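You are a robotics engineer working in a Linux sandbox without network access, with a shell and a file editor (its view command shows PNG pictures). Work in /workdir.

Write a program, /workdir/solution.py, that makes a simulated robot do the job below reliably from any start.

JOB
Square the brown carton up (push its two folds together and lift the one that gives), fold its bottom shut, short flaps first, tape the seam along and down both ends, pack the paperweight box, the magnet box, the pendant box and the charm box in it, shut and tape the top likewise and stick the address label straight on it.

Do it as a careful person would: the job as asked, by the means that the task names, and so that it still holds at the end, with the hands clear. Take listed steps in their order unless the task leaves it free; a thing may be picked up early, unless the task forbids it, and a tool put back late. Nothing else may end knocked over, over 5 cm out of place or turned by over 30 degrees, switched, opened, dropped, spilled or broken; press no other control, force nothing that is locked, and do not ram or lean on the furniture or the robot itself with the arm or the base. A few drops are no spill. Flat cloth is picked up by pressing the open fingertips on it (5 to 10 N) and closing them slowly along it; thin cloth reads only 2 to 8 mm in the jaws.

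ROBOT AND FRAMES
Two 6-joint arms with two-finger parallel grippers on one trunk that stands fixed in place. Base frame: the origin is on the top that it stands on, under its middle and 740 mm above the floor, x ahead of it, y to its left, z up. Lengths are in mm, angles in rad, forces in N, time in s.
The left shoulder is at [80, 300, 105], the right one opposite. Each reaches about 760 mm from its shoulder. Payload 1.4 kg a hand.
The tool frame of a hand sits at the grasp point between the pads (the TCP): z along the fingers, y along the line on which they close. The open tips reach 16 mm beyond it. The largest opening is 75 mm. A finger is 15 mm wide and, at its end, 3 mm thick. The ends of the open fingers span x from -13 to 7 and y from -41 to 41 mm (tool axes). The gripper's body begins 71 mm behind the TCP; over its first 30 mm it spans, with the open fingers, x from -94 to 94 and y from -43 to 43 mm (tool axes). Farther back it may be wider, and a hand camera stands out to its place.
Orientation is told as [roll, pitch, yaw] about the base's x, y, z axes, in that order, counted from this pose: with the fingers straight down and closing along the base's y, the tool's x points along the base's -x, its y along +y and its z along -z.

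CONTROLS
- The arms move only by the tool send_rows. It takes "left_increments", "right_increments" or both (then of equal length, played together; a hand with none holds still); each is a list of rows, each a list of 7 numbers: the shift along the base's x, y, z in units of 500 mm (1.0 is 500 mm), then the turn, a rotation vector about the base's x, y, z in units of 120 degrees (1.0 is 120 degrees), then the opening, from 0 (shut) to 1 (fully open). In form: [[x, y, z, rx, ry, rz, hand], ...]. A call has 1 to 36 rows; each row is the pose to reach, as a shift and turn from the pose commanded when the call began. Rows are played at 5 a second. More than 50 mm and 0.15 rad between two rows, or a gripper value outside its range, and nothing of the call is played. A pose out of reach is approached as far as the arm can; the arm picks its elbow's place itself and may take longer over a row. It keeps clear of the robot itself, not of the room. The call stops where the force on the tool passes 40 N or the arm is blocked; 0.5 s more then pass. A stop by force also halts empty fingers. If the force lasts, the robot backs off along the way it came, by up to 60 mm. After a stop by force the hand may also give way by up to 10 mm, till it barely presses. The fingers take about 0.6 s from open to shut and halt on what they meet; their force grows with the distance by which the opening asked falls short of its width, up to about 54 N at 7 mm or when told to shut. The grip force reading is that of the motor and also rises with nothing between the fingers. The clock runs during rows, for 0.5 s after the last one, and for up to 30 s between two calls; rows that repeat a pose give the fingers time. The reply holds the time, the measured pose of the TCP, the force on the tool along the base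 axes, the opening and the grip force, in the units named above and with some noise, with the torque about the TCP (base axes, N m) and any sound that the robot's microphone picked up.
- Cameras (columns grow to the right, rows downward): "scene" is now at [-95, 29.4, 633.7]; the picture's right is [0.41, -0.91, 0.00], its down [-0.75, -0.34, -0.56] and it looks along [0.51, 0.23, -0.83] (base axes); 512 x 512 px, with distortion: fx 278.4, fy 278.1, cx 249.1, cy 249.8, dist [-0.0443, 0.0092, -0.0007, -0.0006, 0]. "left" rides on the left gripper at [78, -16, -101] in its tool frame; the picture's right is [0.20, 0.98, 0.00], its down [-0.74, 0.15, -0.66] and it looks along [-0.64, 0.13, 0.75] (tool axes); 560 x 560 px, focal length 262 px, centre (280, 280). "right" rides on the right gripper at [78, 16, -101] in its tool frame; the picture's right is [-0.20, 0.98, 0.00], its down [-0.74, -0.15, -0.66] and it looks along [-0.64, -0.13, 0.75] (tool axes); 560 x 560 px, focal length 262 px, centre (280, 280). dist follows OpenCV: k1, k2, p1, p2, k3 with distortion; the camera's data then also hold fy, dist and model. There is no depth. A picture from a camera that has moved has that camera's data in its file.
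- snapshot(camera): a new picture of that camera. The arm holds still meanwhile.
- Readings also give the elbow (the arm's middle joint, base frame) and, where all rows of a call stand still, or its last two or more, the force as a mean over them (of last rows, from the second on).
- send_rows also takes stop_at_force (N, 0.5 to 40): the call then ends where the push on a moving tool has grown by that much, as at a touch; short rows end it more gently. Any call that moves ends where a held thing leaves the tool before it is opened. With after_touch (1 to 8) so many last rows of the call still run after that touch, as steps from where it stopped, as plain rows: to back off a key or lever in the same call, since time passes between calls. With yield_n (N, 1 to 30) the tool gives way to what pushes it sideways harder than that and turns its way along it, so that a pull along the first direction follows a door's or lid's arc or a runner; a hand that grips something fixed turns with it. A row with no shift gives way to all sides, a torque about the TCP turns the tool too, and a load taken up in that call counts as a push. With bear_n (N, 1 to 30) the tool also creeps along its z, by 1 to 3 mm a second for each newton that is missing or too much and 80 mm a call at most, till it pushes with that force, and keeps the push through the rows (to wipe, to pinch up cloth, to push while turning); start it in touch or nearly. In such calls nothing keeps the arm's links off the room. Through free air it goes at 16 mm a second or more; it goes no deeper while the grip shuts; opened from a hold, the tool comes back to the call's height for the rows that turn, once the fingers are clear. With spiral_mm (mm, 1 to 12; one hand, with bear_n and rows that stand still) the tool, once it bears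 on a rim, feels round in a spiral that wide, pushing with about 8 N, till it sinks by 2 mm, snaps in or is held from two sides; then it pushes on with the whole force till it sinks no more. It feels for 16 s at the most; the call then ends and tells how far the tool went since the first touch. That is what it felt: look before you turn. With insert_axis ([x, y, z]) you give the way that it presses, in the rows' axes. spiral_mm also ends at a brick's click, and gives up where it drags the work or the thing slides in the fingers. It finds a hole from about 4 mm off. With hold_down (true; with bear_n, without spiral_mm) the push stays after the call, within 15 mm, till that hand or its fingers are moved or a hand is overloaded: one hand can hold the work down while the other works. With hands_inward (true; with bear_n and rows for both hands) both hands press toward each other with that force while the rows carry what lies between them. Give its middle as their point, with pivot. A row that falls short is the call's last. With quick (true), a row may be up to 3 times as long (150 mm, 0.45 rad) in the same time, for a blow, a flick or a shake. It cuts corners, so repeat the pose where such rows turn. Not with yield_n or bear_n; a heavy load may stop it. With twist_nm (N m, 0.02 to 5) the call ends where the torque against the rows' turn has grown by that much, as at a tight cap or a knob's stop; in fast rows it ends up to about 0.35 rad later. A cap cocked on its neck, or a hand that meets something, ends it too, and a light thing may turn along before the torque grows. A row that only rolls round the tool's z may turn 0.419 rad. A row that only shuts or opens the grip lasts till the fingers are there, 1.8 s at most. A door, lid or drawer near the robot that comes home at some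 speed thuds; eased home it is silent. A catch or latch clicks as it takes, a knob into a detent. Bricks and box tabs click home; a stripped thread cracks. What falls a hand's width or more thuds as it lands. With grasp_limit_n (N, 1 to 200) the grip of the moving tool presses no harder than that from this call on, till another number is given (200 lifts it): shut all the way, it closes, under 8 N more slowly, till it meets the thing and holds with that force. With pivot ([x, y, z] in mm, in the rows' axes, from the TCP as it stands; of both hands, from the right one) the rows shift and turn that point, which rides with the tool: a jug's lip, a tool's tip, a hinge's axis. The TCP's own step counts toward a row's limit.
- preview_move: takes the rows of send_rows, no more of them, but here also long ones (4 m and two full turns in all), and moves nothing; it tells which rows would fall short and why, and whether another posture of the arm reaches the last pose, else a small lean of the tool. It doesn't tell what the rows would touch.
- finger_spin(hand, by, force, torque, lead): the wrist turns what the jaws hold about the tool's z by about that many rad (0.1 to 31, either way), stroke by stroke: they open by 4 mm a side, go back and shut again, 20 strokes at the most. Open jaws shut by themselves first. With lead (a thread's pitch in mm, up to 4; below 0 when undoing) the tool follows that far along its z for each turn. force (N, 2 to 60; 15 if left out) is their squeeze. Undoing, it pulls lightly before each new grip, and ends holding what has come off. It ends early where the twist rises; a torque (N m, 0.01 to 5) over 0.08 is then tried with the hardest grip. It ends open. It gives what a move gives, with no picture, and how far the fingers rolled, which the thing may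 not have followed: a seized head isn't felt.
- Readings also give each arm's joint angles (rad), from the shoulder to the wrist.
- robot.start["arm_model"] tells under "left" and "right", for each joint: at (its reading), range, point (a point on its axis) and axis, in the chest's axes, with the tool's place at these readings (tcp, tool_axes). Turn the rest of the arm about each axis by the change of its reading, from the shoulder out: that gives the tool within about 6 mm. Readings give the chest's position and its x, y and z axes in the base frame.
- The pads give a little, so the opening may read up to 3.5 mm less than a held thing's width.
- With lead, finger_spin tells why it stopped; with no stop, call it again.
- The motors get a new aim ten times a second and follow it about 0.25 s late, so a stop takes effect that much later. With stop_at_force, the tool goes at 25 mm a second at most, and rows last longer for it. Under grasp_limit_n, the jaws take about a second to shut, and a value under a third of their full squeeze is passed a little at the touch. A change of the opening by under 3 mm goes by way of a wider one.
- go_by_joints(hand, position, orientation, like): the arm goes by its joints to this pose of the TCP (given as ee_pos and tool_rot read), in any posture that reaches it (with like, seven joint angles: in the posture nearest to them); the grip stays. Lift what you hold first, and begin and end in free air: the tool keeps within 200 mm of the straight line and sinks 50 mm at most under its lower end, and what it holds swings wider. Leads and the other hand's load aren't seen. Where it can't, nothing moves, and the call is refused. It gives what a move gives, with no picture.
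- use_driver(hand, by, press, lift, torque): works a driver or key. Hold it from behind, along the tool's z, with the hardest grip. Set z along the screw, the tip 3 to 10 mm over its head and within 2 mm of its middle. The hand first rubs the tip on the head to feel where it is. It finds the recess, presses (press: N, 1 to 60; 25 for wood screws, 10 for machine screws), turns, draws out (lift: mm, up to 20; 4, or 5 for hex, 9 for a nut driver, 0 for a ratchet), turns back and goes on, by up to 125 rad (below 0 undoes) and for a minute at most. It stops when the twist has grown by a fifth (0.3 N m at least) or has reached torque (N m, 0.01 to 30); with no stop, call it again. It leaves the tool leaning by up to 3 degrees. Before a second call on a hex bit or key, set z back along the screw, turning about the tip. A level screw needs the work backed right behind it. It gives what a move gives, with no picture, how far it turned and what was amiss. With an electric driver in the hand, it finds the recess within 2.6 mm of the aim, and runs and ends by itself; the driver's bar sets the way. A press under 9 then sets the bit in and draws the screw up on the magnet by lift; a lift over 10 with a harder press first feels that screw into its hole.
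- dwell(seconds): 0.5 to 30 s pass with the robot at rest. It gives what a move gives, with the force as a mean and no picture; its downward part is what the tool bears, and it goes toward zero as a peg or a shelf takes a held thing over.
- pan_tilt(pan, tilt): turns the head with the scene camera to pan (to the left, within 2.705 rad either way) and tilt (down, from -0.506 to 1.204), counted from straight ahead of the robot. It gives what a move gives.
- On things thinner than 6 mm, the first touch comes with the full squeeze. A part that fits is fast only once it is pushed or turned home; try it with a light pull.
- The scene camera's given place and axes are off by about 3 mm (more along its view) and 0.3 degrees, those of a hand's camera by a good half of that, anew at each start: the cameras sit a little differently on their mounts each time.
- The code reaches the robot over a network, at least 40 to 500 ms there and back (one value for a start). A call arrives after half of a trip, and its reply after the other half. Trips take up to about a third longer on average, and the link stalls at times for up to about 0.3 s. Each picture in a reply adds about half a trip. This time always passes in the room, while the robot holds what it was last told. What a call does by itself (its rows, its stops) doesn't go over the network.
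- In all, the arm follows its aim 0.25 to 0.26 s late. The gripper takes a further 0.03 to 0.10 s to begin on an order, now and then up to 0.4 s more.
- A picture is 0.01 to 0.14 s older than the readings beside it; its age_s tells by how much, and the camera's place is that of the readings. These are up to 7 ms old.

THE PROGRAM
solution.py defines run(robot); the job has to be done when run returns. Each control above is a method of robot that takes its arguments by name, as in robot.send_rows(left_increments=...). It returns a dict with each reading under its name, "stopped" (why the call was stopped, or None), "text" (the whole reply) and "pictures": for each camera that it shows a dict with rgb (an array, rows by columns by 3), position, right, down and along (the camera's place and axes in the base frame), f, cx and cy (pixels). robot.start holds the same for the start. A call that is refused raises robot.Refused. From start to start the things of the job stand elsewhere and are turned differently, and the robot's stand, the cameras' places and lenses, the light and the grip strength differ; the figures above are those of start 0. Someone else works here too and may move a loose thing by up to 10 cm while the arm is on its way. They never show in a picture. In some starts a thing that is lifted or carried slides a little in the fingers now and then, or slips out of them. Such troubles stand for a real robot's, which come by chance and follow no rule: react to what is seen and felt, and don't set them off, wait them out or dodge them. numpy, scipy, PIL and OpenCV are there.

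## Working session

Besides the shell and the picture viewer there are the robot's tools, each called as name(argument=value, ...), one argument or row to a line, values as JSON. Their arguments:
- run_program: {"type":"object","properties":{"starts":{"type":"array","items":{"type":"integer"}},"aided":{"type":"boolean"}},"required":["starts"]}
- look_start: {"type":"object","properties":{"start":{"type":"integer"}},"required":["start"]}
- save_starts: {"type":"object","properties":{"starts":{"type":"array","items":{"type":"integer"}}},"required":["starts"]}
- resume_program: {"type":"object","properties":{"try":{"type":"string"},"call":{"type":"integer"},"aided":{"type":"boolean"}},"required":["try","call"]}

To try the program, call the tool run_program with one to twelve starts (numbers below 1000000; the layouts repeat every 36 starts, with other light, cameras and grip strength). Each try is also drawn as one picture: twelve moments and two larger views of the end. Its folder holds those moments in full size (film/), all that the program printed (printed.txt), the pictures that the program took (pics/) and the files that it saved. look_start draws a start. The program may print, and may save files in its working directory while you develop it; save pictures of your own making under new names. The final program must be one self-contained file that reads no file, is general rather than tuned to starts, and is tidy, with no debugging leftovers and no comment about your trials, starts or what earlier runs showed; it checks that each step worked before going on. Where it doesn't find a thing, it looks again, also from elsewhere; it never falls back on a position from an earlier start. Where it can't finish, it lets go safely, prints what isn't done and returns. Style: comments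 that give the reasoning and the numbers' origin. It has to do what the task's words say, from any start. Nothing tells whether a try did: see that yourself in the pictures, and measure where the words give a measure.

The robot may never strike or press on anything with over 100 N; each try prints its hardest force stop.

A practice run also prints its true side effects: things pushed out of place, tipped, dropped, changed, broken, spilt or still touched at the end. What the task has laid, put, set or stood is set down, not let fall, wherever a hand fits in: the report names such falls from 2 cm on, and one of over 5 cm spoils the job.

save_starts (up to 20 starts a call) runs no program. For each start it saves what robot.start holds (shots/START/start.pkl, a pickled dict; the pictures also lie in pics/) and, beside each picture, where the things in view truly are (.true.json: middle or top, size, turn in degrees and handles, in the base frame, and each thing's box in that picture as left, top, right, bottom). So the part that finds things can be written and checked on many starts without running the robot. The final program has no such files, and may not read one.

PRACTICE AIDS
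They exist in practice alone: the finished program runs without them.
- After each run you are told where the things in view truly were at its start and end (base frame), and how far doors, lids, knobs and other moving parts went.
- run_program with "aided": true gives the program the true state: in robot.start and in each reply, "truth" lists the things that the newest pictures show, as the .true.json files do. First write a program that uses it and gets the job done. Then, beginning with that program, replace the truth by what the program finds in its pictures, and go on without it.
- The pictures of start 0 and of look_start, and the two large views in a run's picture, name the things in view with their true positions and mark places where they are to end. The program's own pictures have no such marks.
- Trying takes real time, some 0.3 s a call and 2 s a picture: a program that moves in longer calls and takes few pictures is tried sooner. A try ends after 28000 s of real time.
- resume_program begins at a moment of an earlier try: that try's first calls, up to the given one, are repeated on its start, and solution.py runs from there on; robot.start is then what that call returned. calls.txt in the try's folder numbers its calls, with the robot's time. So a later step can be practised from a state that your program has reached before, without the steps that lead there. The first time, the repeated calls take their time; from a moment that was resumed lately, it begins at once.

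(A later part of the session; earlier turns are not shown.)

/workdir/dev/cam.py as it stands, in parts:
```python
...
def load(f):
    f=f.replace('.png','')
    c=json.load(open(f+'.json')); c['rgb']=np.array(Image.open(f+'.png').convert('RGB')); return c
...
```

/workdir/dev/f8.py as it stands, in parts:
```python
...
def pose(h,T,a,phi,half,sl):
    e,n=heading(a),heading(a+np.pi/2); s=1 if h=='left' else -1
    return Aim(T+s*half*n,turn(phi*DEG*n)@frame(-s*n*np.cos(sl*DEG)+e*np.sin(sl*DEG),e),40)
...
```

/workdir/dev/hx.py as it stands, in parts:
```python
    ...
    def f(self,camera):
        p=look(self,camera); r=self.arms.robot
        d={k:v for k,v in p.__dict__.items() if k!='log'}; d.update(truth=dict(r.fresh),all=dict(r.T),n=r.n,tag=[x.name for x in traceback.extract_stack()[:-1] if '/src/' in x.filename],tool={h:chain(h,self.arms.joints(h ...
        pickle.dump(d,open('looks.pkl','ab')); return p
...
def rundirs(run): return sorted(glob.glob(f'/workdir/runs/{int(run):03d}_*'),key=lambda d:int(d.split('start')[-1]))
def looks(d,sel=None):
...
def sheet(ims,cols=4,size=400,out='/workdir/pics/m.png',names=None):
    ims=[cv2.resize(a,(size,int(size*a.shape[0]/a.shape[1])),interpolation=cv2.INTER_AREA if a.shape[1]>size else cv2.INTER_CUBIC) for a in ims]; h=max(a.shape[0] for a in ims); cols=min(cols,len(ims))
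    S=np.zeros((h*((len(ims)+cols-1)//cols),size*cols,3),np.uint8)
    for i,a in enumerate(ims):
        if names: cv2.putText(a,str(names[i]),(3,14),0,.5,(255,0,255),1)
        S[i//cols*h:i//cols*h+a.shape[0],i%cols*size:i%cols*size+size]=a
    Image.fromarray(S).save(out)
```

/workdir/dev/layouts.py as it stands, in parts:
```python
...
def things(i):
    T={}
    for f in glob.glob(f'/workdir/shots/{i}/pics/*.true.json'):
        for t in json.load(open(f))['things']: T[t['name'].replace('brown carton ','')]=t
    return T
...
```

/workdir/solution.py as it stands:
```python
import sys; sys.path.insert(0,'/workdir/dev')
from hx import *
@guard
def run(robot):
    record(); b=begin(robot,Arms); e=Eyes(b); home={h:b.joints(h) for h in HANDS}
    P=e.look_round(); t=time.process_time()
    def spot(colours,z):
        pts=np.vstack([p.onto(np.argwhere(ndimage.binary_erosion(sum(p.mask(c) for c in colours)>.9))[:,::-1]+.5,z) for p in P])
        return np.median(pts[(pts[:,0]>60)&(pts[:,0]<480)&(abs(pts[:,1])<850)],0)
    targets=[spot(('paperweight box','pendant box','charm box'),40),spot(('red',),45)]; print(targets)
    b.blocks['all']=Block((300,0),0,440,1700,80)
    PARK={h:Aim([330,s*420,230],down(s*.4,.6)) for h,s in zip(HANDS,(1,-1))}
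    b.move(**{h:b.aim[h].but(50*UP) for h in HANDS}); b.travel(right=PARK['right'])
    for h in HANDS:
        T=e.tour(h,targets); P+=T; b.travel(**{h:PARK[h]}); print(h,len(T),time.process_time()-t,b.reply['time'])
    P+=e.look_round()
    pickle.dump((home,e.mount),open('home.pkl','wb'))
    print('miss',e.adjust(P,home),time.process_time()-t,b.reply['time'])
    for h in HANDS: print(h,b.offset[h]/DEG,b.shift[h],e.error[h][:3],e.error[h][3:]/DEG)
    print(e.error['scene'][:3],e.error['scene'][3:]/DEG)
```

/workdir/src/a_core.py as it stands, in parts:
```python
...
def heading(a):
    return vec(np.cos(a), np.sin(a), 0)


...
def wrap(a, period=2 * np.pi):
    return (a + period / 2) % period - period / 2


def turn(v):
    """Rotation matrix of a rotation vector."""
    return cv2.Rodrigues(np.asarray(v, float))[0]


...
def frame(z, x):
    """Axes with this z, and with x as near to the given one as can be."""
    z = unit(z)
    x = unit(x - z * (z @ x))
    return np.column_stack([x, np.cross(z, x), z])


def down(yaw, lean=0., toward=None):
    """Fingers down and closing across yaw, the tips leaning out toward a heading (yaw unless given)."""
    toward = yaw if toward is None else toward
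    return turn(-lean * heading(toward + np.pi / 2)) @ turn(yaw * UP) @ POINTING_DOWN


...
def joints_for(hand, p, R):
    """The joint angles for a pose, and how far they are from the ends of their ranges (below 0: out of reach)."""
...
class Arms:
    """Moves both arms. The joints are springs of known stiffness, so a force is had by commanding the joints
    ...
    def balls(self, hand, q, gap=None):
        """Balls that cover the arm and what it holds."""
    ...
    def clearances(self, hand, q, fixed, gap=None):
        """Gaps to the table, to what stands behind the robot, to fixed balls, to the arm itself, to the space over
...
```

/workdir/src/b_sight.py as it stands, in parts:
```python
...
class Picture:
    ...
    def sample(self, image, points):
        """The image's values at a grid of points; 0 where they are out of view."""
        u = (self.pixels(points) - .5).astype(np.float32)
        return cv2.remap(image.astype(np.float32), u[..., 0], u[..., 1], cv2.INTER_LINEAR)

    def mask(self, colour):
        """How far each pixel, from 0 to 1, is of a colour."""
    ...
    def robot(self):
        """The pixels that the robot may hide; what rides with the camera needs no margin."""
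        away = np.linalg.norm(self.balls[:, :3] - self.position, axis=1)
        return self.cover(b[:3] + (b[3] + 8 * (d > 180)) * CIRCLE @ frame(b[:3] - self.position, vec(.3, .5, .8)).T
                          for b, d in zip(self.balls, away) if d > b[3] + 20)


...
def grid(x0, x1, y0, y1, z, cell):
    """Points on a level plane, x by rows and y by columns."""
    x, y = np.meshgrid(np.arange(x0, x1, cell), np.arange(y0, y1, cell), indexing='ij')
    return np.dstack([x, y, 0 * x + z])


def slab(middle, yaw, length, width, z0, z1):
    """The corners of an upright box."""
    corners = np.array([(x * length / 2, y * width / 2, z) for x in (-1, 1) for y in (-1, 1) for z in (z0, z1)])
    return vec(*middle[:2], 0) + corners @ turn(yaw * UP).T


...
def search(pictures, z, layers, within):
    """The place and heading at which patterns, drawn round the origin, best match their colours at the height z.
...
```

```bash
cd /workdir && cat > src/c_things.py <<'E'


# ---------------------------------------------------------------- the things

# Sizes are measured on the things. A pose is x, y and a heading, followed by whatever else of the thing can change.
LONG, SHORT, FLAP = 203., 143., 70.         # the carton from hinge to hinge, and a flap
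BODY, CARD = 104., 4.                       # its height when shut, and the thickness of the card
OPEN = BODY + 2 * FLAP - 3                  # its height with the flaps of both ends open


def at(pose, x=0., y=0., z=0.):
    """A point given in the axes of a pose."""
    return vec(pose[0], pose[1], z) + x * heading(pose[2]) + y * heading(pose[2] + np.pi / 2)


def flat_shape(pose):
    """The flat carton, heading from the fold that stays down to the one that gives; its bottom flaps lie to the right."""
    return [slab(pose, pose[2], LONG + SHORT, OPEN, 0, 11)]


def tube_shape(pose):
    """The opened carton on its front wall, heading as when flat; then the angle to which the short walls have risen."""
    x, z = (SHORT + CARD) * np.cos(pose[3]), (SHORT + CARD) * np.sin(pose[3])
    return [np.array([at(pose, s * (LONG + CARD) / 2 + t * x, y, t * z)
                      for s in (-1, 1) for t in (0, 1) for y in (-OPEN / 2, OPEN / 2)])]


def box_shape(pose, top):
    """The upright carton, heading along its seam; then how far the upper flaps are folded: the long ones on the left
    and the right, and the short ones."""
    parts = [slab(pose, pose[2], LONG + CARD, SHORT + CARD, 0, top)]
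    for s, long_angle in zip((1, -1), pose[3:5]):
        parts.append(np.array([at(pose, x, s * ((SHORT + CARD) / 2 - r * np.sin(long_angle)), top - 2 + r * np.cos(long_angle))
                               for x in (-LONG / 2, LONG / 2) for r in (0, FLAP)]))
        parts.append(np.array([at(pose, s * ((LONG + CARD) / 2 - r * np.sin(pose[5])), y, top - 5 + r * np.cos(pose[5]))
                               for y in (-SHORT / 2, SHORT / 2) for r in (0, FLAP)]))
    return parts


def good_shape(pose):
    """One of the goods; then the height of what it stands on."""
    return [slab(pose, pose[2], 54, 54, pose[3], pose[3] + 40)]


def board_shape(pose):
    return [slab(pose, pose[2], 200, 200, 0, 8)]


# The tape gun lies on its side and heads toward its roller. Its red parts are the handle and the hub of the roll.
GUN_RED = [slab((-88, -18), 0, 130, 20, 17, 41), vec(37, 8.5, 54) + 37.5 * CIRCLE]
GUN_ROLL = np.vstack([vec(37, 8.5, z) + 54 * CIRCLE for z in (4, 54)])
GUN_GRIP, GUN_ROLLER, ROLLER_RADIUS = vec(-40, -18, 29), vec(141, -50, 29), 12.5


def gun_shape(pose):
    return [at(pose) + part @ turn(pose[2] * UP).T for part in GUN_RED]


LABEL_LENGTH, LABEL_WIDTH, FEEDER_TOP = 114., 76., 75.


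def label_shape(pose, z=FEEDER_TOP):
    """The label, heading toward the end that stands out over the feeder."""
    return [slab(pose, pose[2], LABEL_LENGTH, LABEL_WIDTH, z, z + .3)]


def feeder_shape(pose):
    return [slab(at(pose, -26), pose[2], 118, 120, 0, FEEDER_TOP)]


def table_edges(pictures):
    """The table's front, right and left edge: where, going outward, grey gives way to the floor's beige."""
    points = grid(0, 800, -1000, 1000, 0, 5)
    votes = np.clip(sum(p.sample((p.mask('table') - 2 * p.mask('floor')) * (1 - p.robot()), points) for p in pictures), -2, 1)
    front = 5 * np.cumsum(votes[:, 130:270].sum(1)).argmax()
    across = votes[:front // 5].sum(0)
    return front, -5 * np.cumsum(across[200::-1]).argmax(), 5 * np.cumsum(across[200:]).argmax()


def slot_side(pictures, pose):
    """1 if the flat carton heads as its pose says, -1 if the other way. The slots between the flaps of its upper
    layer are dark lines that lie 30 mm from the middle, toward the fold that stays down."""
    depth = np.zeros(2)
    for p in pictures:
        light, known = p.log[..., 1], (1 - p.robot())
        for k, side in enumerate((-30, 30)):
            for y in (-85, 85):
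                points = np.array([[at(pose, side + dx, y + dy, 10) for dx in range(-16, 17)] for dy in range(-24, 25, 3)])
                if p.sample(known, points).min() > .99:
                    profile = p.sample(light, points).mean(0)
                    depth[k] = max(depth[k], min(profile[:6].mean(), profile[-6:].mean()) - profile.min())
    return 1 if depth[0] >= depth[1] else -1, depth
E
cat > dev/t3.py <<'E'
from hx import *
placed=pickle.load(open('placed80.pkl','rb')); ims=[]; names=[]
def err(x,t,per=2*np.pi): return (np.r_[x[:2]-t[:2],wrap(x[2]-t[2],per)/DEG]).round(1).tolist()
for d in rundirs(80):
    s=int(d.split('start')[-1])
    if s not in placed: continue
    P=looks(d)
    for p,(a,b) in zip(P,placed[s]): p.position,p.axes=a,b
    T=P[-1].all; S=[p for p in P if p.camera=='scene']; t0=time.time()
    E=table_edges(S); W=(0,E[0]+30,E[1],E[2]); print(s,'table',E,end=' ')
    z=vec(0,0,0)
    t=T['inside']; a=t['yaw']*DEG; tc=np.r_[(vec(*t['top'][:2],0)-45.5*heading(a-np.pi/2)+70*heading(a))[:2],a]
    g=T['red tape gun']; tg=vec(*g['centre'][:2],g['yaw']*DEG); g=T['address label']; tl=vec(*g['centre'][:2],g['yaw']*DEG-np.pi/2)
    gun=search(S,45,[('red',GUN_RED,[])],W); gun,m=fit(S,'red',gun_shape,gun,(1,1,.008)); print('gun',err(gun,tg),round(m,2),end=' ')
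    lab=search(S,75,[('white',label_shape(z),[]),('dark',feeder_shape(z),label_shape(z))],W); l0=lab; lab,m=fit(S,'white',label_shape,lab,(1,1,.02),cells=(4,2)); print('lab',err(lab,tl),round(m,2),end=' ')
    roll=[at(gun)+GUN_ROLL@turn(gun[2]*UP).T]
    G={}
    for n in GOODS:
        x=search(S,40,[(n,good_shape(np.r_[z,8]),[])],W); x,m=fit(S,n,lambda x:good_shape(np.r_[x,8]),x,(1,1,.03),cells=(5,2)); G[n]=np.r_[x,8]; print(n[:3],err(x,vec(*T[n]['centre'][:2],T[n]['yaw']*DEG),np.pi/2),round(m,2),end=' ')
    goods=[good_shape(x)[0] for x in G.values()]
    x=search(S,8,[('wood',board_shape(z),[])],W); bo,m=fit(S,'wood',board_shape,x,(1,1,.008),goods)
    if 'goods board' in T: print('board',err(bo,vec(*T['goods board']['centre'][:2],T['goods board']['yaw']*DEG),np.pi/2),round(m,2),end=' ')
    x=search(S,10,[('card',flat_shape(z),[])],W); x,m=fit(S,'card',flat_shape,x,(1,1,.006),goods+roll+board_shape(bo)); sd,dep=slot_side(S,x); x[2]+=np.pi*(sd<0); print('flat',err(x,tc),round(m,2),(dep*100).round(),round(time.time()-t0,1))
    pts=grid(-100,650,-950,950,0,2.5); im=np.zeros(pts.shape); w=np.zeros(pts.shape[:2])+1e-3
    for p in S: k=p.sample(1-p.robot(),pts); im+=p.sample(p.rgb,pts)*k[...,None]; w+=k
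    im=np.ascontiguousarray((im/w[...,None]).astype(np.uint8)); f=lambda x,y:(int((y+950)/2.5),int((x+100)/2.5)); cv2.rectangle(im,f(-100,E[1]),f(E[0],E[2]),(0,255,0),1); ims.append(im[::-1,::-1].copy()); names.append(s)
sheet(ims,cols=3,size=600,names=names)
E
cd dev && python3 t3.py
```

```text
0 table (np.int64(395), np.int64(-365), np.int64(925)) gun [2.2, -1.7, 0.4] 0.86 lab [1.8, 0.9, -0.3] 0.72 pap [0.5, -0.1, -3.4] 0.88 mag [-0.7, 0.3, -1.1] 0.96 pen [-1.1, -0.2, -0.7] 0.95 cha [0.5, -0.5, -1.0] 0.84 board [-0.8, -0.1, -0.5] 0.93 flat [0.5, 5.0, -1.1] 0.97 [51.  1.] 3.2
1 table (np.int64(445), np.int64(-365), np.int64(920)) gun [0.9, -5.1, 0.7] 0.84 lab [1.3, -2.6, -0.6] 0.74 pap [0.3, -0.0, -0.4] 0.86 mag [-0.2, -0.8, 1.7] 0.95 pen [-3.6, 0.3, 1.3] 0.83 cha [2.4, -1.0, -4.0] 0.82 board [-0.4, -0.0, 0.4] 0.84 flat [-2.9, 6.5, -0.6] 0.97 [77.  2.] 2.9
3 table (np.int64(400), np.int64(-770), np.int64(530)) gun [0.9, 1.9, 0.7] 0.86 lab [0.6, 3.7, -0.1] 0.83 pap [2.8, 1.5, 5.6] 0.8 mag [-10.5, 547.3, -28.0] 0.82 pen [0.3, 4.3, 2.7] 0.87 cha [1.0, -4.8, -0.1] 0.91 board [-1.8, 1.6, 0.4] 0.67 flat [-0.2, 4.0, 0.0] 0.95 [ 1. 76.] 2.8
13 table (np.int64(400), np.int64(-770), np.int64(525)) gun [0.6, -1.7, 0.4] 0.86 lab [-0.7, -1.0, -0.0] 0.86 pap [1.5, -1.1, -2.9] 0.92 mag [67.1, 681.4, 22.4] 0.83 pen [-1.0, -0.3, 2.0] 0.9 cha [3.6, -7.1, -6.2] 0.85 board [1.5, -1.2, 0.2] 0.66 flat [0.3, 2.3, -0.2] 0.95 [88.  1.] 2.8
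16 table (np.int64(450), np.int64(-930), np.int64(375)) gun [1.8, -1.9, 0.1] 0.85 lab [1.2, -0.2, -0.0] 0.87 pap [1.2, -7.6, -4.3] 0.84 mag [-129.4, 645.6, -6.0] 0.69 pen [0.1, -4.3, 1.4] 0.94 cha [1.1, -6.4, -5.3] 0.84 board [-160.6, 1157.8, 6.7] 0.37 flat [-0.6, -7.3, -0.7] 0.97 [125.   9.] 4.1
17 table (np.int64(495), np.int64(-370), np.int64(925)) gun [0.5, -3.6, 0.3] 0.82 lab [0.6, -0.8, -1.2] 0.75 pap [1.4, -1.3, -0.2] 0.88 mag [0.1, -1.7, 0.0] 0.96 pen [-0.3, -1.4, 0.5] 0.93 cha [0.7, -1.9, -1.8] 0.85 board [-0.0, -0.6, -0.2] 0.93 flat [0.3, 4.4, -0.4] 0.96 [68.  2.] 2.9
18 table (np.int64(400), np.int64(-370), np.int64(925)) gun [1.7, 0.5, 0.6] 0.87 lab [3.1, 2.6, -0.5] 0.91 pap [1.8, -0.0, -1.2] 0.85 mag [0.9, 0.0, 0.3] 0.96 pen [0.3, -0.4, 0.9] 0.93 cha [4.6, -0.4, 0.9] 0.78 board [0.4, 0.1, -0.3] 0.91 flat [3.9, 4.3, -0.4] 0.97 [116.   0.] 2.8
22 table (np.int64(445), np.int64(-920), np.int64(375)) gun [1.3, -0.3, 0.1] 0.86 lab [0.8, 0.1, -0.1] 0.88 pap [-0.1, -4.0, -1.1] 0.77 mag [-53.7, 745.1, -7.5] 0.81 pen [1.2, -2.3, -0.3] 0.94 cha [2.3, -5.1, -11.5] 0.78 board [-0.6, -0.7, -0.6] 0.75 flat [-1.9, -3.7, -0.7] 0.98 [106.   1.] 2.7
29 table (np.int64(455), np.int64(-935), np.int64(380)) gun [4.1, -1.4, 0.2] 0.86 lab [4.6, 1.1, -0.2] 0.87 pap [3.4, -7.4, -3.4] 0.71 mag [11.3, 637.2, 4.5] 0.8 pen [4.4, -7.5, -1.5] 0.56 cha [7.5, -16.2, -8.5] 0.76 board [-157.0, 1143.0, 12.5] 0.43 flat [2.2, -6.2, -0.8] 0.98 [135.   1.] 2.9
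32 table (np.int64(445), np.int64(-925), np.int64(375)) gun [-0.6, -1.7, 0.5] 0.85 lab [-2.0, -1.8, -0.3] 0.87 pap [2.2, -4.2, 1.5] 0.78 mag [-128.0, 663.9, 23.1] 0.83 pen [-0.1, 1.2, -1.2] 0.87 cha [0.6, -0.2, 6.4] 0.8 board [-1.4, 2.4, 1.3] 0.67 flat [2.8, -4.9, -0.6] 0.97 [110.   1.] 3.7
34 table (np.int64(395), np.int64(-365), np.int64(920)) gun [2.4, -3.0, -0.2] 0.86 lab [2.1, -1.9, -0.8] 0.81 pap [1.2, -0.0, -3.7] 0.87 mag [0.2, 0.1, -1.5] 0.97 pen [-0.9, -0.5, -0.4] 0.95 cha [1.2, -1.7, 1.6] 0.85 board [-0.6, -0.3, -0.6] 0.89 flat [2.2, 1.0, -0.9] 0.95 [104.   1.] 2.8
```

View /workdir/pics/m.png

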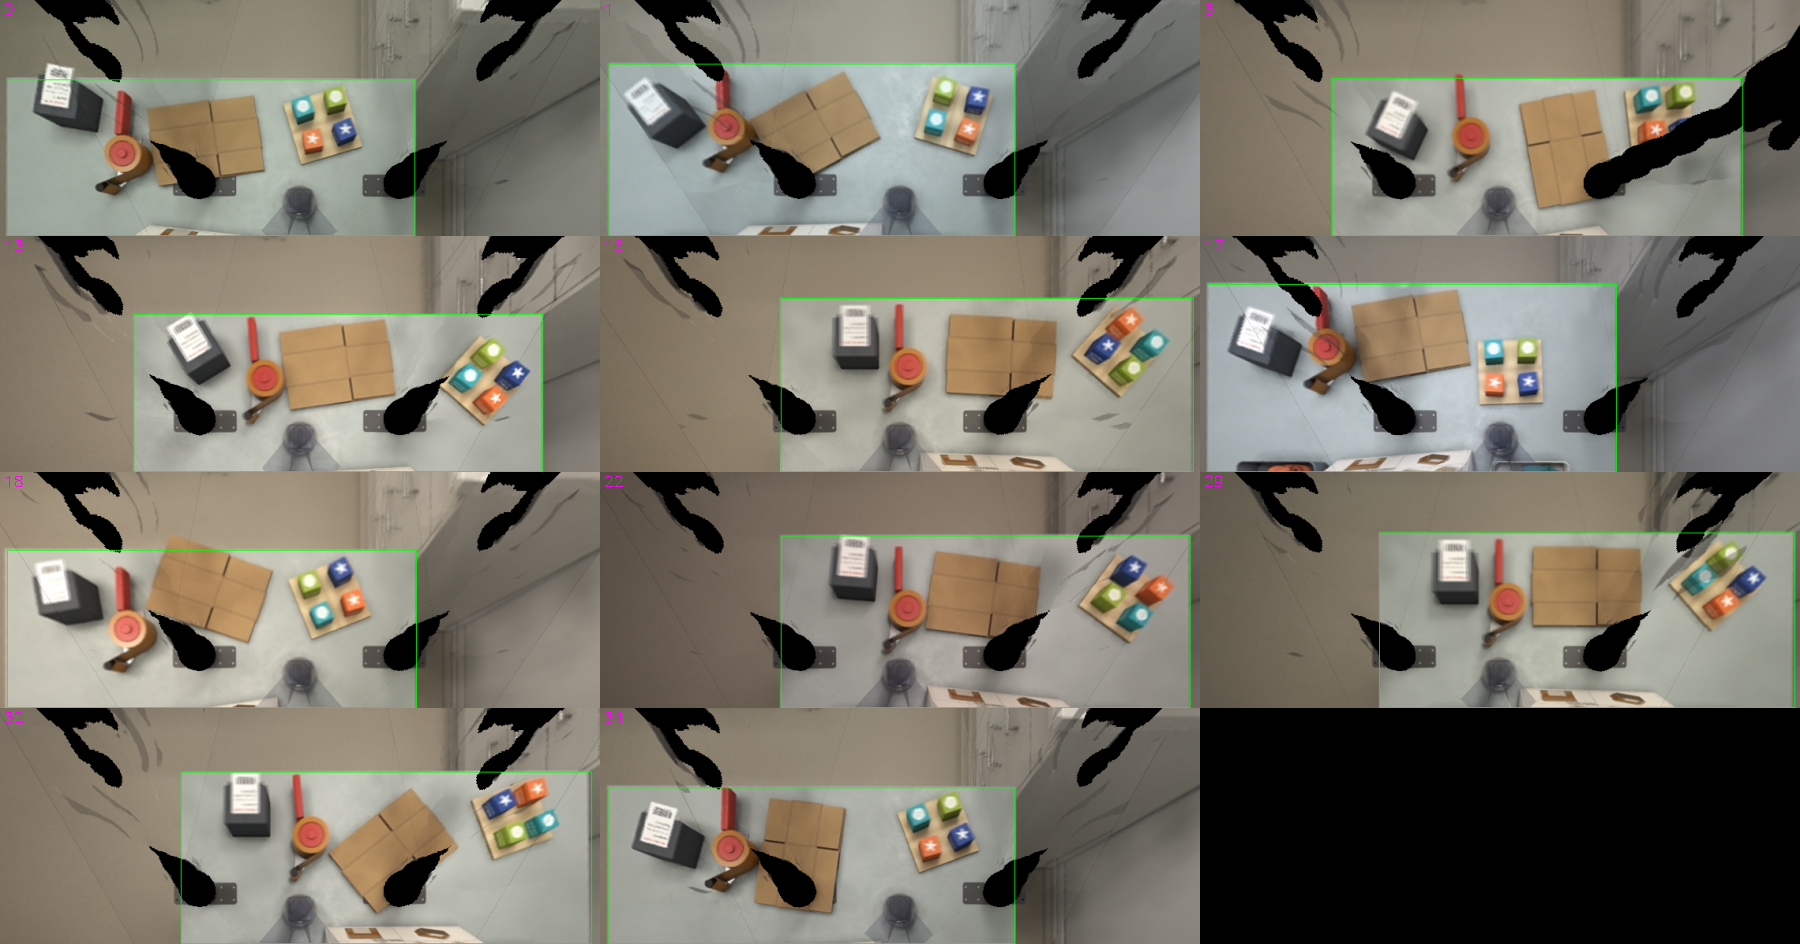

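```bash
cd /workdir && cat > dev/k1.py <<'E'
from hx import *
class R: start=pickle.load(open('/workdir/shots/13/start.pkl','rb'))
b=Arms(R)
def aim(h,T,half,phi,sl,a=0):
    s=1 if h=='left' else -1; e,n=heading(a),heading(a+np.pi/2); sl=sl*DEG
    return Aim(T+s*(half+7.5*abs(np.sin(sl)))*n,turn(phi*DEG*n)@frame(-s*n*np.cos(sl)+e*np.sin(sl),e),40)
def ev(h,T,half,phi,sl):
    s=1 if h=='left' else -1; A=aim(h,T,half,phi,sl); q,m=joints_for(h,A.p-A.R@A.at,A.R)
    B=b.balls(h,q,40); c=b.clearances(h,q,MAST_BALLS,40); H=B[10:-8]
    wall=(s*(H[:,1]-T[1])-half-H[:,3])[np.hypot(H[:,0]-T[0],H[:,2]-T[2])-H[:,3]<160].min()
    return m,c[0],c[3],c[4],wall
for h,y in (('left',0),('left',-130),('right',0),('right',-130)):
  for x in (300,340):
    print(h,'y',y,'x',x)
    for z,phis in ((100,(110,130,150,170,190,210)),(135,(20,40,60,80,100,120))):
        row=''
        for phi in phis:
            E=[(min(v[0]*200,v[2],v[3]+20,v[4]+5,30)+.1*v[1],sl,v) for sl in range(-45,50,5) for v in [ev(h,vec(x,y,z),104,phi,sl)]]
            sc,sl,v=max(E); row+=f' | {phi}: sl{sl} m{v[0]:.2f} z{v[1]:.0f} s{min(v[2],v[3]+20):.0f} w{v[4]:.0f}'
        print('   z',z,row)
E
cd dev && python3 k1.py
```

```text
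left y 0 x 300
   z 100  | 110: sl25 m0.37 z61 s143 w31 | 130: sl25 m0.19 z70 s129 w31 | 150: sl10 m0.08 z55 s99 w56 | 170: sl0 m0.01 z53 s81 w69 | 190: sl-10 m0.14 z41 s73 w71 | 210: sl-25 m0.19 z39 s98 w60
   z 135  | 20: sl5 m0.10 z72 s75 w63 | 40: sl25 m0.28 z84 s47 w31 | 60: sl25 m0.51 z83 s77 w31 | 80: sl25 m0.48 z86 s115 w31 | 100: sl25 m0.40 z92 s145 w31 | 120: sl25 m0.24 z100 s132 w31
left y 0 x 340
   z 100  | 110: sl25 m0.37 z61 s179 w31 | 130: sl20 m0.15 z60 s154 w40 | 150: sl5 m0.01 z55 s128 w63 | 170: sl0 m0.01 z53 s111 w69 | 190: sl-30 m0.18 z48 s111 w49 | 210: sl-40 m0.23 z55 s99 w25
   z 135  | 20: sl20 m0.16 z84 s76 w40 | 40: sl25 m0.37 z84 s86 w31 | 60: sl25 m0.53 z83 s116 w31 | 80: sl25 m0.46 z86 s154 w31 | 100: sl25 m0.40 z92 s183 w31 | 120: sl25 m0.15 z100 s158 w31
left y -130 x 300
   z 100  | 110: sl25 m0.53 z61 s199 w31 | 130: sl25 m0.36 z70 s188 w31 | 150: sl25 m0.20 z75 s172 w31 | 170: sl15 m0.16 z57 s155 w48 | 190: sl-40 m0.14 z52 s110 w25 | 210: sl-35 m0.15 z49 s123 w37
   z 135  | 20: sl25 m0.26 z89 s109 w31 | 40: sl25 m0.42 z84 s122 w31 | 60: sl25 m0.61 z83 s143 w31 | 80: sl25 m0.79 z86 s172 w31 | 100: sl25 m0.62 z92 s200 w31 | 120: sl25 m0.44 z100 s190 w31
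left y -130 x 340
   z 100  | 110: sl25 m0.49 z61 s227 w31 | 130: sl25 m0.33 z70 s207 w31 | 150: sl25 m0.18 z75 s179 w31 | 170: sl10 m0.20 z56 s169 w56 | 190: sl-40 m0.19 z52 s140 w25 | 210: sl-40 m0.17 z55 s148 w25
   z 135  | 20: sl25 m0.35 z89 s135 w31 | 40: sl25 m0.52 z84 s150 w31 | 60: sl25 m0.71 z83 s173 w31 | 80: sl25 m0.75 z86 s204 w31 | 100: sl25 m0.58 z92 s229 w31 | 120: sl25 m0.41 z100 s211 w31
right y 0 x 300
   z 100  | 110: sl25 m0.37 z61 s143 w31 | 130: sl25 m0.19 z70 s129 w31 | 150: sl10 m0.08 z55 s99 w56 | 170: sl0 m0.01 z53 s81 w69 | 190: sl-10 m0.14 z41 s73 w71 | 210: sl-25 m0.19 z39 s98 w60
   z 135  | 20: sl5 m0.10 z72 s75 w63 | 40: sl25 m0.28 z84 s47 w31 | 60: sl25 m0.51 z83 s77 w31 | 80: sl25 m0.48 z86 s115 w31 | 100: sl25 m0.40 z92 s145 w31 | 120: sl25 m0.24 z100 s132 w31
right y 0 x 340
   z 100  | 110: sl25 m0.37 z61 s179 w31 | 130: sl20 m0.15 z60 s154 w40 | 150: sl5 m0.01 z55 s128 w63 | 170: sl0 m0.01 z53 s111 w69 | 190: sl-30 m0.18 z48 s111 w49 | 210: sl-40 m0.23 z55 s99 w25
   z 135  | 20: sl20 m0.16 z84 s76 w40 | 40: sl25 m0.37 z84 s86 w31 | 60: sl25 m0.53 z83 s116 w31 | 80: sl25 m0.46 z86 s154 w31 | 100: sl25 m0.40 z92 s183 w31 | 120: sl25 m0.15 z100 s158 w31
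right y -130 x 300
   z 100  | 110: sl45 m-0.07 z91 s140 w-7 | 130: sl45 m-0.33 z83 s124 w-7 | 150: sl25 m-0.53 z60 s102 w31 | 170: sl-5 m-0.54 z3 s42 w70 | 190: sl-40 m0.11 z52 s34 w25 | 210: sl-40 m0.30 z55 s59 w25
   z 135  | 20: sl45 m0.17 z106 s-13 w-7 | 40: sl45 m0.13 z114 s13 w-7 | 60: sl40 m0.02 z118 s62 w3 | 80: sl40 m0.13 z126 s110 w3 | 100: sl45 m-0.08 z130 s140 w-7 | 120: sl45 m-0.34 z122 s125 w-7
right y -130 x 340
   z 100  | 110: sl45 m-0.11 z91 s156 w-7 | 130: sl40 m-0.42 z82 s118 w3 | 150: sl20 m-0.63 z53 s95 w40 | 170: sl-5 m-0.66 z3 s58 w70 | 190: sl-40 m0.19 z52 s65 w25 | 210: sl-40 m0.33 z55 s93 w25
   z 135  | 20: sl40 m0.17 z102 s37 w3 | 40: sl40 m0.09 z110 s62 w3 | 60: sl40 m0.12 z118 s101 w3 | 80: sl35 m0.07 z112 s153 w12 | 100: sl45 m-0.09 z130 s159 w-7 | 120: sl45 m-0.40 z122 s120 w-7
```

```bash
cd /workdir && cat runs/070*/solution.py | tail -12; grep -v "^ *\[\|>>" runs/070*/log.txt | cut -c1-150 | head -24; echo; cat runs/072*/solution.py | tail -5; cut -c1-170 runs/072*/log.txt | head -50; echo; cut -c1-130 runs/074*/log.txt | head -50
```

```text
from ex6 import *
@guard
def run(robot):
    b=begin(robot,Arms,(61,'flipped')); T=b.robot.T
    show(b); print(b.blocks.keys())
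    b.move(left=b.aim['left'].but(120*UP+40*Y),right=b.aim['right'].but(60*UP-40*Y)); b.travel(left=Aim([330,330,220],down(-.2,.5),40))
    swing(b,(300,-20),58*DEG); ck(b,'swung')
    for name,s,x0,x1 in zip(NAMES,(1,1,-1,-1),(25,-42,25,-42),(25,-5,25,-5)):
        pick(b,name); put(b,name,s,x0,x1)
    C,a=box(b)
    for name in NAMES: where(b,name,C,a)
    ck(b,'packed')
dict_keys(['feeder', 'goods', 'carton', 'gun'])
   BOX [316. -15.  52.] ex [-100.   -3.   -0.] ez [ -0.  -0. 100.] th 88 bb=90 fb=90 rb=90
   BOX [278. -23.  58.] ex [-55. -83.  -1.] ez [  5.  -5. 100.] th 88 bb=90 bt=4 lb=90 rb=90
   BOX [277. -22.  52.] ex [-55. -83.  -0.] ez [ -0.  -0. 100.] th 88 bb=90 rb=90
CHECKPOINT swung call 236 t 323.7
   BOX [277. -22.  52.] ex [-55. -83.  -0.] ez [ -0.  -0. 100.] th 88 rb=90
     paperweight box in box [ 23.  27. 108.] yaw 0 tilt 1 tip [ 24.  35. 113.] F [1.5 0.6 1. ]
     paperweight box in box [20. 33. 26.] yaw -1 tilt 6 tip [  2.  32. 200.] F [-1.4  0.1 -1.6]
   BOX [277. -22.  52.] ex [-55. -83.   0.] ez [  0.   0. 100.] th 88 rb=90
     magnet box in box [-44.  30. 103.] yaw -1 tilt 1 tip [-43.  38. 107.] F [3.8 2.2 1.2]
     magnet box in box [-43.  35.  45.] yaw -1 tilt 1 tip [-42.  43.  49.] F [-1.9 -0.3 -0.6]
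     magnet box in box [-12.  34.  42.] yaw 0 tilt 1 tip [-11.  43.  45.] F [-1.8 -2.8 -1.7]
     magnet box in box [-13.  34.  27.] yaw 0 tilt 1 tip [-9. 44. 46.] F [-0.8 -3.  -1.7]
     magnet box in box [-13.  34.  27.] yaw 0 tilt 1 tip [  1.  31. 199.] F [-1.2 -1.3 -3.4]
   BOX [277. -22.  52.] ex [-55. -84.   0.] ez [  0.   0. 100.] th 88 bb=90 rb=90
     pendant box in box [ 23. -28. 110.] yaw 0 tilt 2 tip [ 24. -38. 114.] F [-2.8 -2.  -0.4]
     pendant box in box [ 25. -36.  46.] yaw -1 tilt 2 tip [ 26. -45.  50.] F [-0.4  0.8  1.2]
     pendant box in box [ 23. -37.  26.] yaw -1 tilt 6 tip [ 26. -45.  50.] F [0.5 0.5 0.9]
     pendant box in box [ 23. -37.  26.] yaw -1 tilt 6 tip [  2. -31. 202.] F [1.8 1.2 1.8]
   BOX [277. -22.  52.] ex [-55. -84.   0.] ez [  0.   0. 100.] th 88 bb=90 rb=90
     charm box in box [-43. -30. 103.] yaw 0 tilt 2 tip [-42. -40. 107.] F [0.3 1.5 0.3]
     charm box in box [-42. -37.  46.] yaw 0 tilt 3 tip [-42. -45.  50.] F [-0.9  0.1  1.3]
     charm box in box [ -9. -39.  42.] yaw 0 tilt 3 tip [ -8. -46.  45.] F [-1.3 -2.8 -1.9]
     charm box in box [ -8. -40.  26.] yaw 1 tilt 4 tip [ -8. -46.  45.] F [-1.9 -1.7 -1.8]

    b=begin(robot,Arms,(70,'packed')); T=b.robot.T
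    shorts2(b); ck(b,'shorts')
    b.move(left=b.aim['left'].but(40*UP+60*Y))
    swing(b,(300,-40),18*DEG,25); ck(b,'swung')
    longs3(b); ck(b,'longs')
   BOX [277. -22.  52.] ex [-55. -84.   0.] ez [  0.   0. 100.] th 88 lb=90
   BOX [277. -22.  52.] ex [-55. -84.   0.] ez [ -0.   0. 100.] th 88 fb=90 lb=90 lt=112 rb=90 rt=97
    tips in box [-50. -24.  39.] [ 65. -31.  31.] F [ 1.  -3.4  4.1] [-0.6 -3.7  2.9]
   BOX [277. -21.  52.] ex [-55. -84.   0.] ez [  0.   0. 100.] th 88 fb=90 lb=90 lt=136 rb=90 rt=121
    tips in box [-59. -25.  22.] [ 74. -32.  17.] F [-0.3 -2.3  3.2] [ 0.2 -1.2  2.1]
 [320]  l at [288.2  42.1  73.9] off [  3.3 -13.3   7.1] [-3.9 -1.2 -0.1] F [-0.3 -2.3  3.2] gap 0.0
 [320]  r at [209.9 -65.8  68.9] off [ 1.  -6.   2.1] [-0.6 -0.7  0.4] F [ 0.2 -1.2  2.1] gap 0.3
   BOX [277. -21.  52.] ex [-55. -84.   0.] ez [  0.  -0. 100.] th 88 fb=90 lb=90 lt=163 rb=90 rt=121
    tips in box [-60. -26.  20.] [ 89. -33.   5.] F [-1.7 -3.1  2.7] [ 0.7 -1.6  0.2]
 [322]  l at [288.2  42.7  72.8] off [  3.4 -12.7   6. ] [-3.6 -1.1 -0.1] F [-1.7 -3.1  2.7] gap 0.0
 [322]  r at [200.4 -77.6  57.4] off [3.7 0.8 2.1] [ 1.1 -1.1  0.1] F [ 0.7 -1.6  0.2] gap 0.3
   BOX [277. -21.  52.] ex [-55. -83.   0.] ez [  0.   0. 100.] th 88 lb=90 lt=86 rb=90 rt=67
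CHECKPOINT shorts call 324 t 456.8
   BOX [277. -21.  52.] ex [-55. -83.   0.] ez [  0.   0. 100.] th 88 fb=90 lb=90 lt=86 rt=67
 [329]  r at [337.  -61.6 146.8] off [ 0.4 -1.2  4.5] [ 0.4 -0.4  0. ] F [-0.9 -0.8  2. ] gap 2.9
   BOX [300. -44.  52.] ex [-94. -35.   0.] ez [  0.  -0. 100.] th 88 lb=90 lt=86 rb=90 rt=67
 [331]  r at [ 323.9 -110.6  146.5] off [ 1.8 -2.6  4.2] [-1.  -0.5  1.6] F [ 2.9 -0.7  3.7] gap 2.9
   BOX [300. -45.  52.] ex [-94. -35.   0.] ez [  0.   0. 100.] th 88 fb=90 lb=90 lt=86 rt=67
CHECKPOINT swung call 334 t 470.9
   BOX [300. -45.  52.] ex [-94. -35.   0.] ez [  0.   0. 100.] th 88 fb=90 lb=90 lt=86 rt=67
   BOX [300. -46.  52.] ex [-94. -34.  -0.] ez [  0.  -0. 100.] th 88 fb=90 lb=90 lt=86 rb=90 rt=90
    tips in box [-60. -59.  44.] [ -0.  99. 105.] F [-4.2  4.3 -1. ] [-1.2 -0.2  0.6]
 [339]  l at [336.7  30.4  96.1] off [-4.4  8.4  0.8] [ 0.4 -0.1 -0.3] F [-4.2  4.3 -1. ] gap 50.0
 [339]  r at [ 334.6 -139.4  157.2] off [-0.2 -0.7  2.9] [-0.5 -1.1 -0.2] F [-1.2 -0.2  0.6] gap 0.0
   BOX [297. -34.  52.] ex [-97. -25.  -0.] ez [ -0.  -0. 100.] th 88 bt=20 fb=90 lt=86 rb=90 rt=91
    tips in box [-57. -49.  43.] [-1. 55. 95.] F [-2.1  2.9  0.5] [ 4.3 -5.5  6.5]
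   BOX [297. -34.  52.] ex [-97. -25.  -0.] ez [ -0.  -0. 100.] th 88 bt=77 fb=90 lt=88 rb=90 rt=91
    tips in box [-57. -49.  43.] [-2. 26. 59.] F [-0.4 -0.1  1.8] [-0.1  2.1  6.8]
 [343]  l at [339.8  27.9  95.4] off [-1.3  5.8  0.1] [ 0.3 -0.9 -0.1] F [-0.4 -0.1  1.8] gap 50.4
 [343]  r at [305.7 -58.5 111.7] off [-0.8  4.2  7.2] [2.  0.2 0.4] F [-0.1  2.1  6.8] gap 0.0
   BOX [297. -34.  52.] ex [-97. -25.   0.] ez [  0.   0. 100.] th 88 bt=78 lb=90 lt=88 rb=90 rt=89
    tips in box [-55. -63. 136.] [-2. 26. 59.] F [-2.9  0.5 -4.2] [0.3 2.1 6.6]
   BOX [297. -34.  52.] ex [-97. -25.   0.] ez [  0.   0. 100.] th 88 bt=78 lb=90 lt=88 rb=90 rt=89
    tips in box [  9. -89. 103.] [-2. 26. 59.] F [ 2.9 -2.3  3. ] [0.7 1.9 6.6]
   BOX [303. -46.  52.] ex [-96. -28.  -0.] ez [ -0.  -0. 100.] th 88 bt=90 fb=90 ft=86 lb=90 lt=90 rb=90 rt=90
    tips in box [ 10. -24.  52.] [-1. 23. 49.] F [ 1.4 -1.4  6.5] [-0.4 -0.5  6.5]
 [349]  l at [286.4 -25.5 104.4] off [-6.6  0.8 -0.1] [ 0.1  1.2 -1. ] F [ 1.4 -1.4  6.5] gap 0.0
 [349]  r at [310.3 -67.7 101.6] off [ 3.8 -5.  -2.9] [-2.  -1.  -0.5] F [-0.4 -0.5  6.5] gap 0.0
   BOX [303. -46.  52.] ex [-96. -27.   0.] ez [  0.  -0. 100.] th 88 bt=50 fb=90 ft=44 lb=90 lt=88 rb=90 rt=88
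CHECKPOINT longs call 351 t 494.9

   BOX [303. -46.  52.] ex [-96. -27.  -0.] ez [ -0.   0. 100.] th 88 bt=50 ft=44 lt=88 rt=88
 [365]  r at [339.9 -38.2  99.8] off [-1.9 -2.8 -5. ] [-0.8  1.   0.1] F [ 2.3  1.6 15.2] gap 39.7
   BOX [303. -46.  52.] ex [-96. -28.  -0.] ez [ -0.  -0. 100.] th 88 bt=90 ft=90 lt=90 rt=90
   before [-139.   -0.  -49.] [] [ 0.5  0.  -1.3]
   gun in tool [ 49. -14.   5.] [-44.   1.   7.] 89 1
   roller [189.  39.   1.] nose [100.   2.  -2.]
  >> 371 heard: rip
   wall [-109.   -0.  -51.] ['heard: rip'] [-6.1 -2.1 -5. ]
   gun in tool [ 48. -20.   4.] [-46.  -4.   7.] 89 1
   roller [188.  30.  -1.] nose [100.   0.  -3.]
  >> 373 heard: rip
   up [-107.   -0.  -13.] ['heard: rip'] [-7.5 -1.  -7.9]
   4 [-79.  -3.  23.] [] [-3.2  1.8 -8.4]
  >> 375 the right forearm leant on something, up to 7 N | heard: rip
   top [-84.  -4.  10.] ['heard: rip'] [-4.   1.8 -0.2]
  >> 376 the right forearm leant on something, up to 7 N | heard: rip, rip
   on [-47.   3.   8.] ['heard: rip, rip'] [-3.1  3.   0.8]
   BOX [303. -46.  52.] ex [-96. -27.  -0.] ez [ -0.   0. 100.] th 88 bt=90 ft=90 lt=90 rt=90
   gun in tool [ 45. -17.   6.] [-50.  -2.   6.] 89 1
   roller [185.  34.   5.] nose [100.   1.  -1.]
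  >> 380 heard: rip, rip, rip
   along [57.  1.  2.] ['heard: rip, rip, rip'] [-5.4  0.8  0.3]
   BOX [303. -46.  52.] ex [-96. -27.  -0.] ez [ -0.   0. 100.] th 88 bt=90 ft=90 lt=90 rt=90
   gun in tool [ 43. -22.   8.] [-51.  -6.   9.] 89 1
   roller [183.  31.   7.] nose [100.   2.  -1.]
 [384]  r at [246.5 -99.6 103.1] off [-10.4 -14.1  -1.7] [-3.3  1.8 -0.3] F [-2.2 -2.9 14. ] gap 29.6
  >> 385 heard: rip
   end [94.  3.  1.] ['heard: rip'] [-4.9  0.6  0.2]
   BOX [303. -46.  52.] ex [-96. -27.  -0.] ez [ -0.   0. 100.] th 88 bt=90 ft=90 lt=90 rt=90
   round [134.  -4. -24.] [] [-4.   0.7 -3.2]
  >> 388 heard: rip
   press [111.   2. -21.] ['heard: rip'] [ 8.6  1.8 -2.5]
   gun in tool [ 39. -20.   8.] [-55.  -5.   9.] 90 1
   roller [179.  32.   7.] nose [100.   1.  -1.]
  >> 390 heard: rip, snap, rip
   down [110.  -1. -76.] ['heard: rip, snap, rip'] [ 5.3  1.6 -1.6]
   42 [110.   2. -81.] [] [ 8.9  2.4 -4.4]
   48 [110.   2. -77.] [] [ 8.7  2.  -3.8]
  >> 393 heard: snap
   54 [113.   0. -69.] ['heard: snap'] [12.3  2.7 -1.2]
   off [140.   0.  43.] [] [ 1.8 -0.8 -5.1]
   BOX [303. -46.  52.] ex [-96. -27.  -0.] ez [ -0.  -0. 100.] th 88 bt=90 ft=90 lt=90 rt=90
   gun in tool [ 42. -20.   8.] [-52.  -4.   9.] 89 1
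   roller [182.  32.   6.] nose [100.   1.  -1.]
CHECKPOINT cut call 398 t 578.3
CHECKPOINT taped call 403 t 588.8
```

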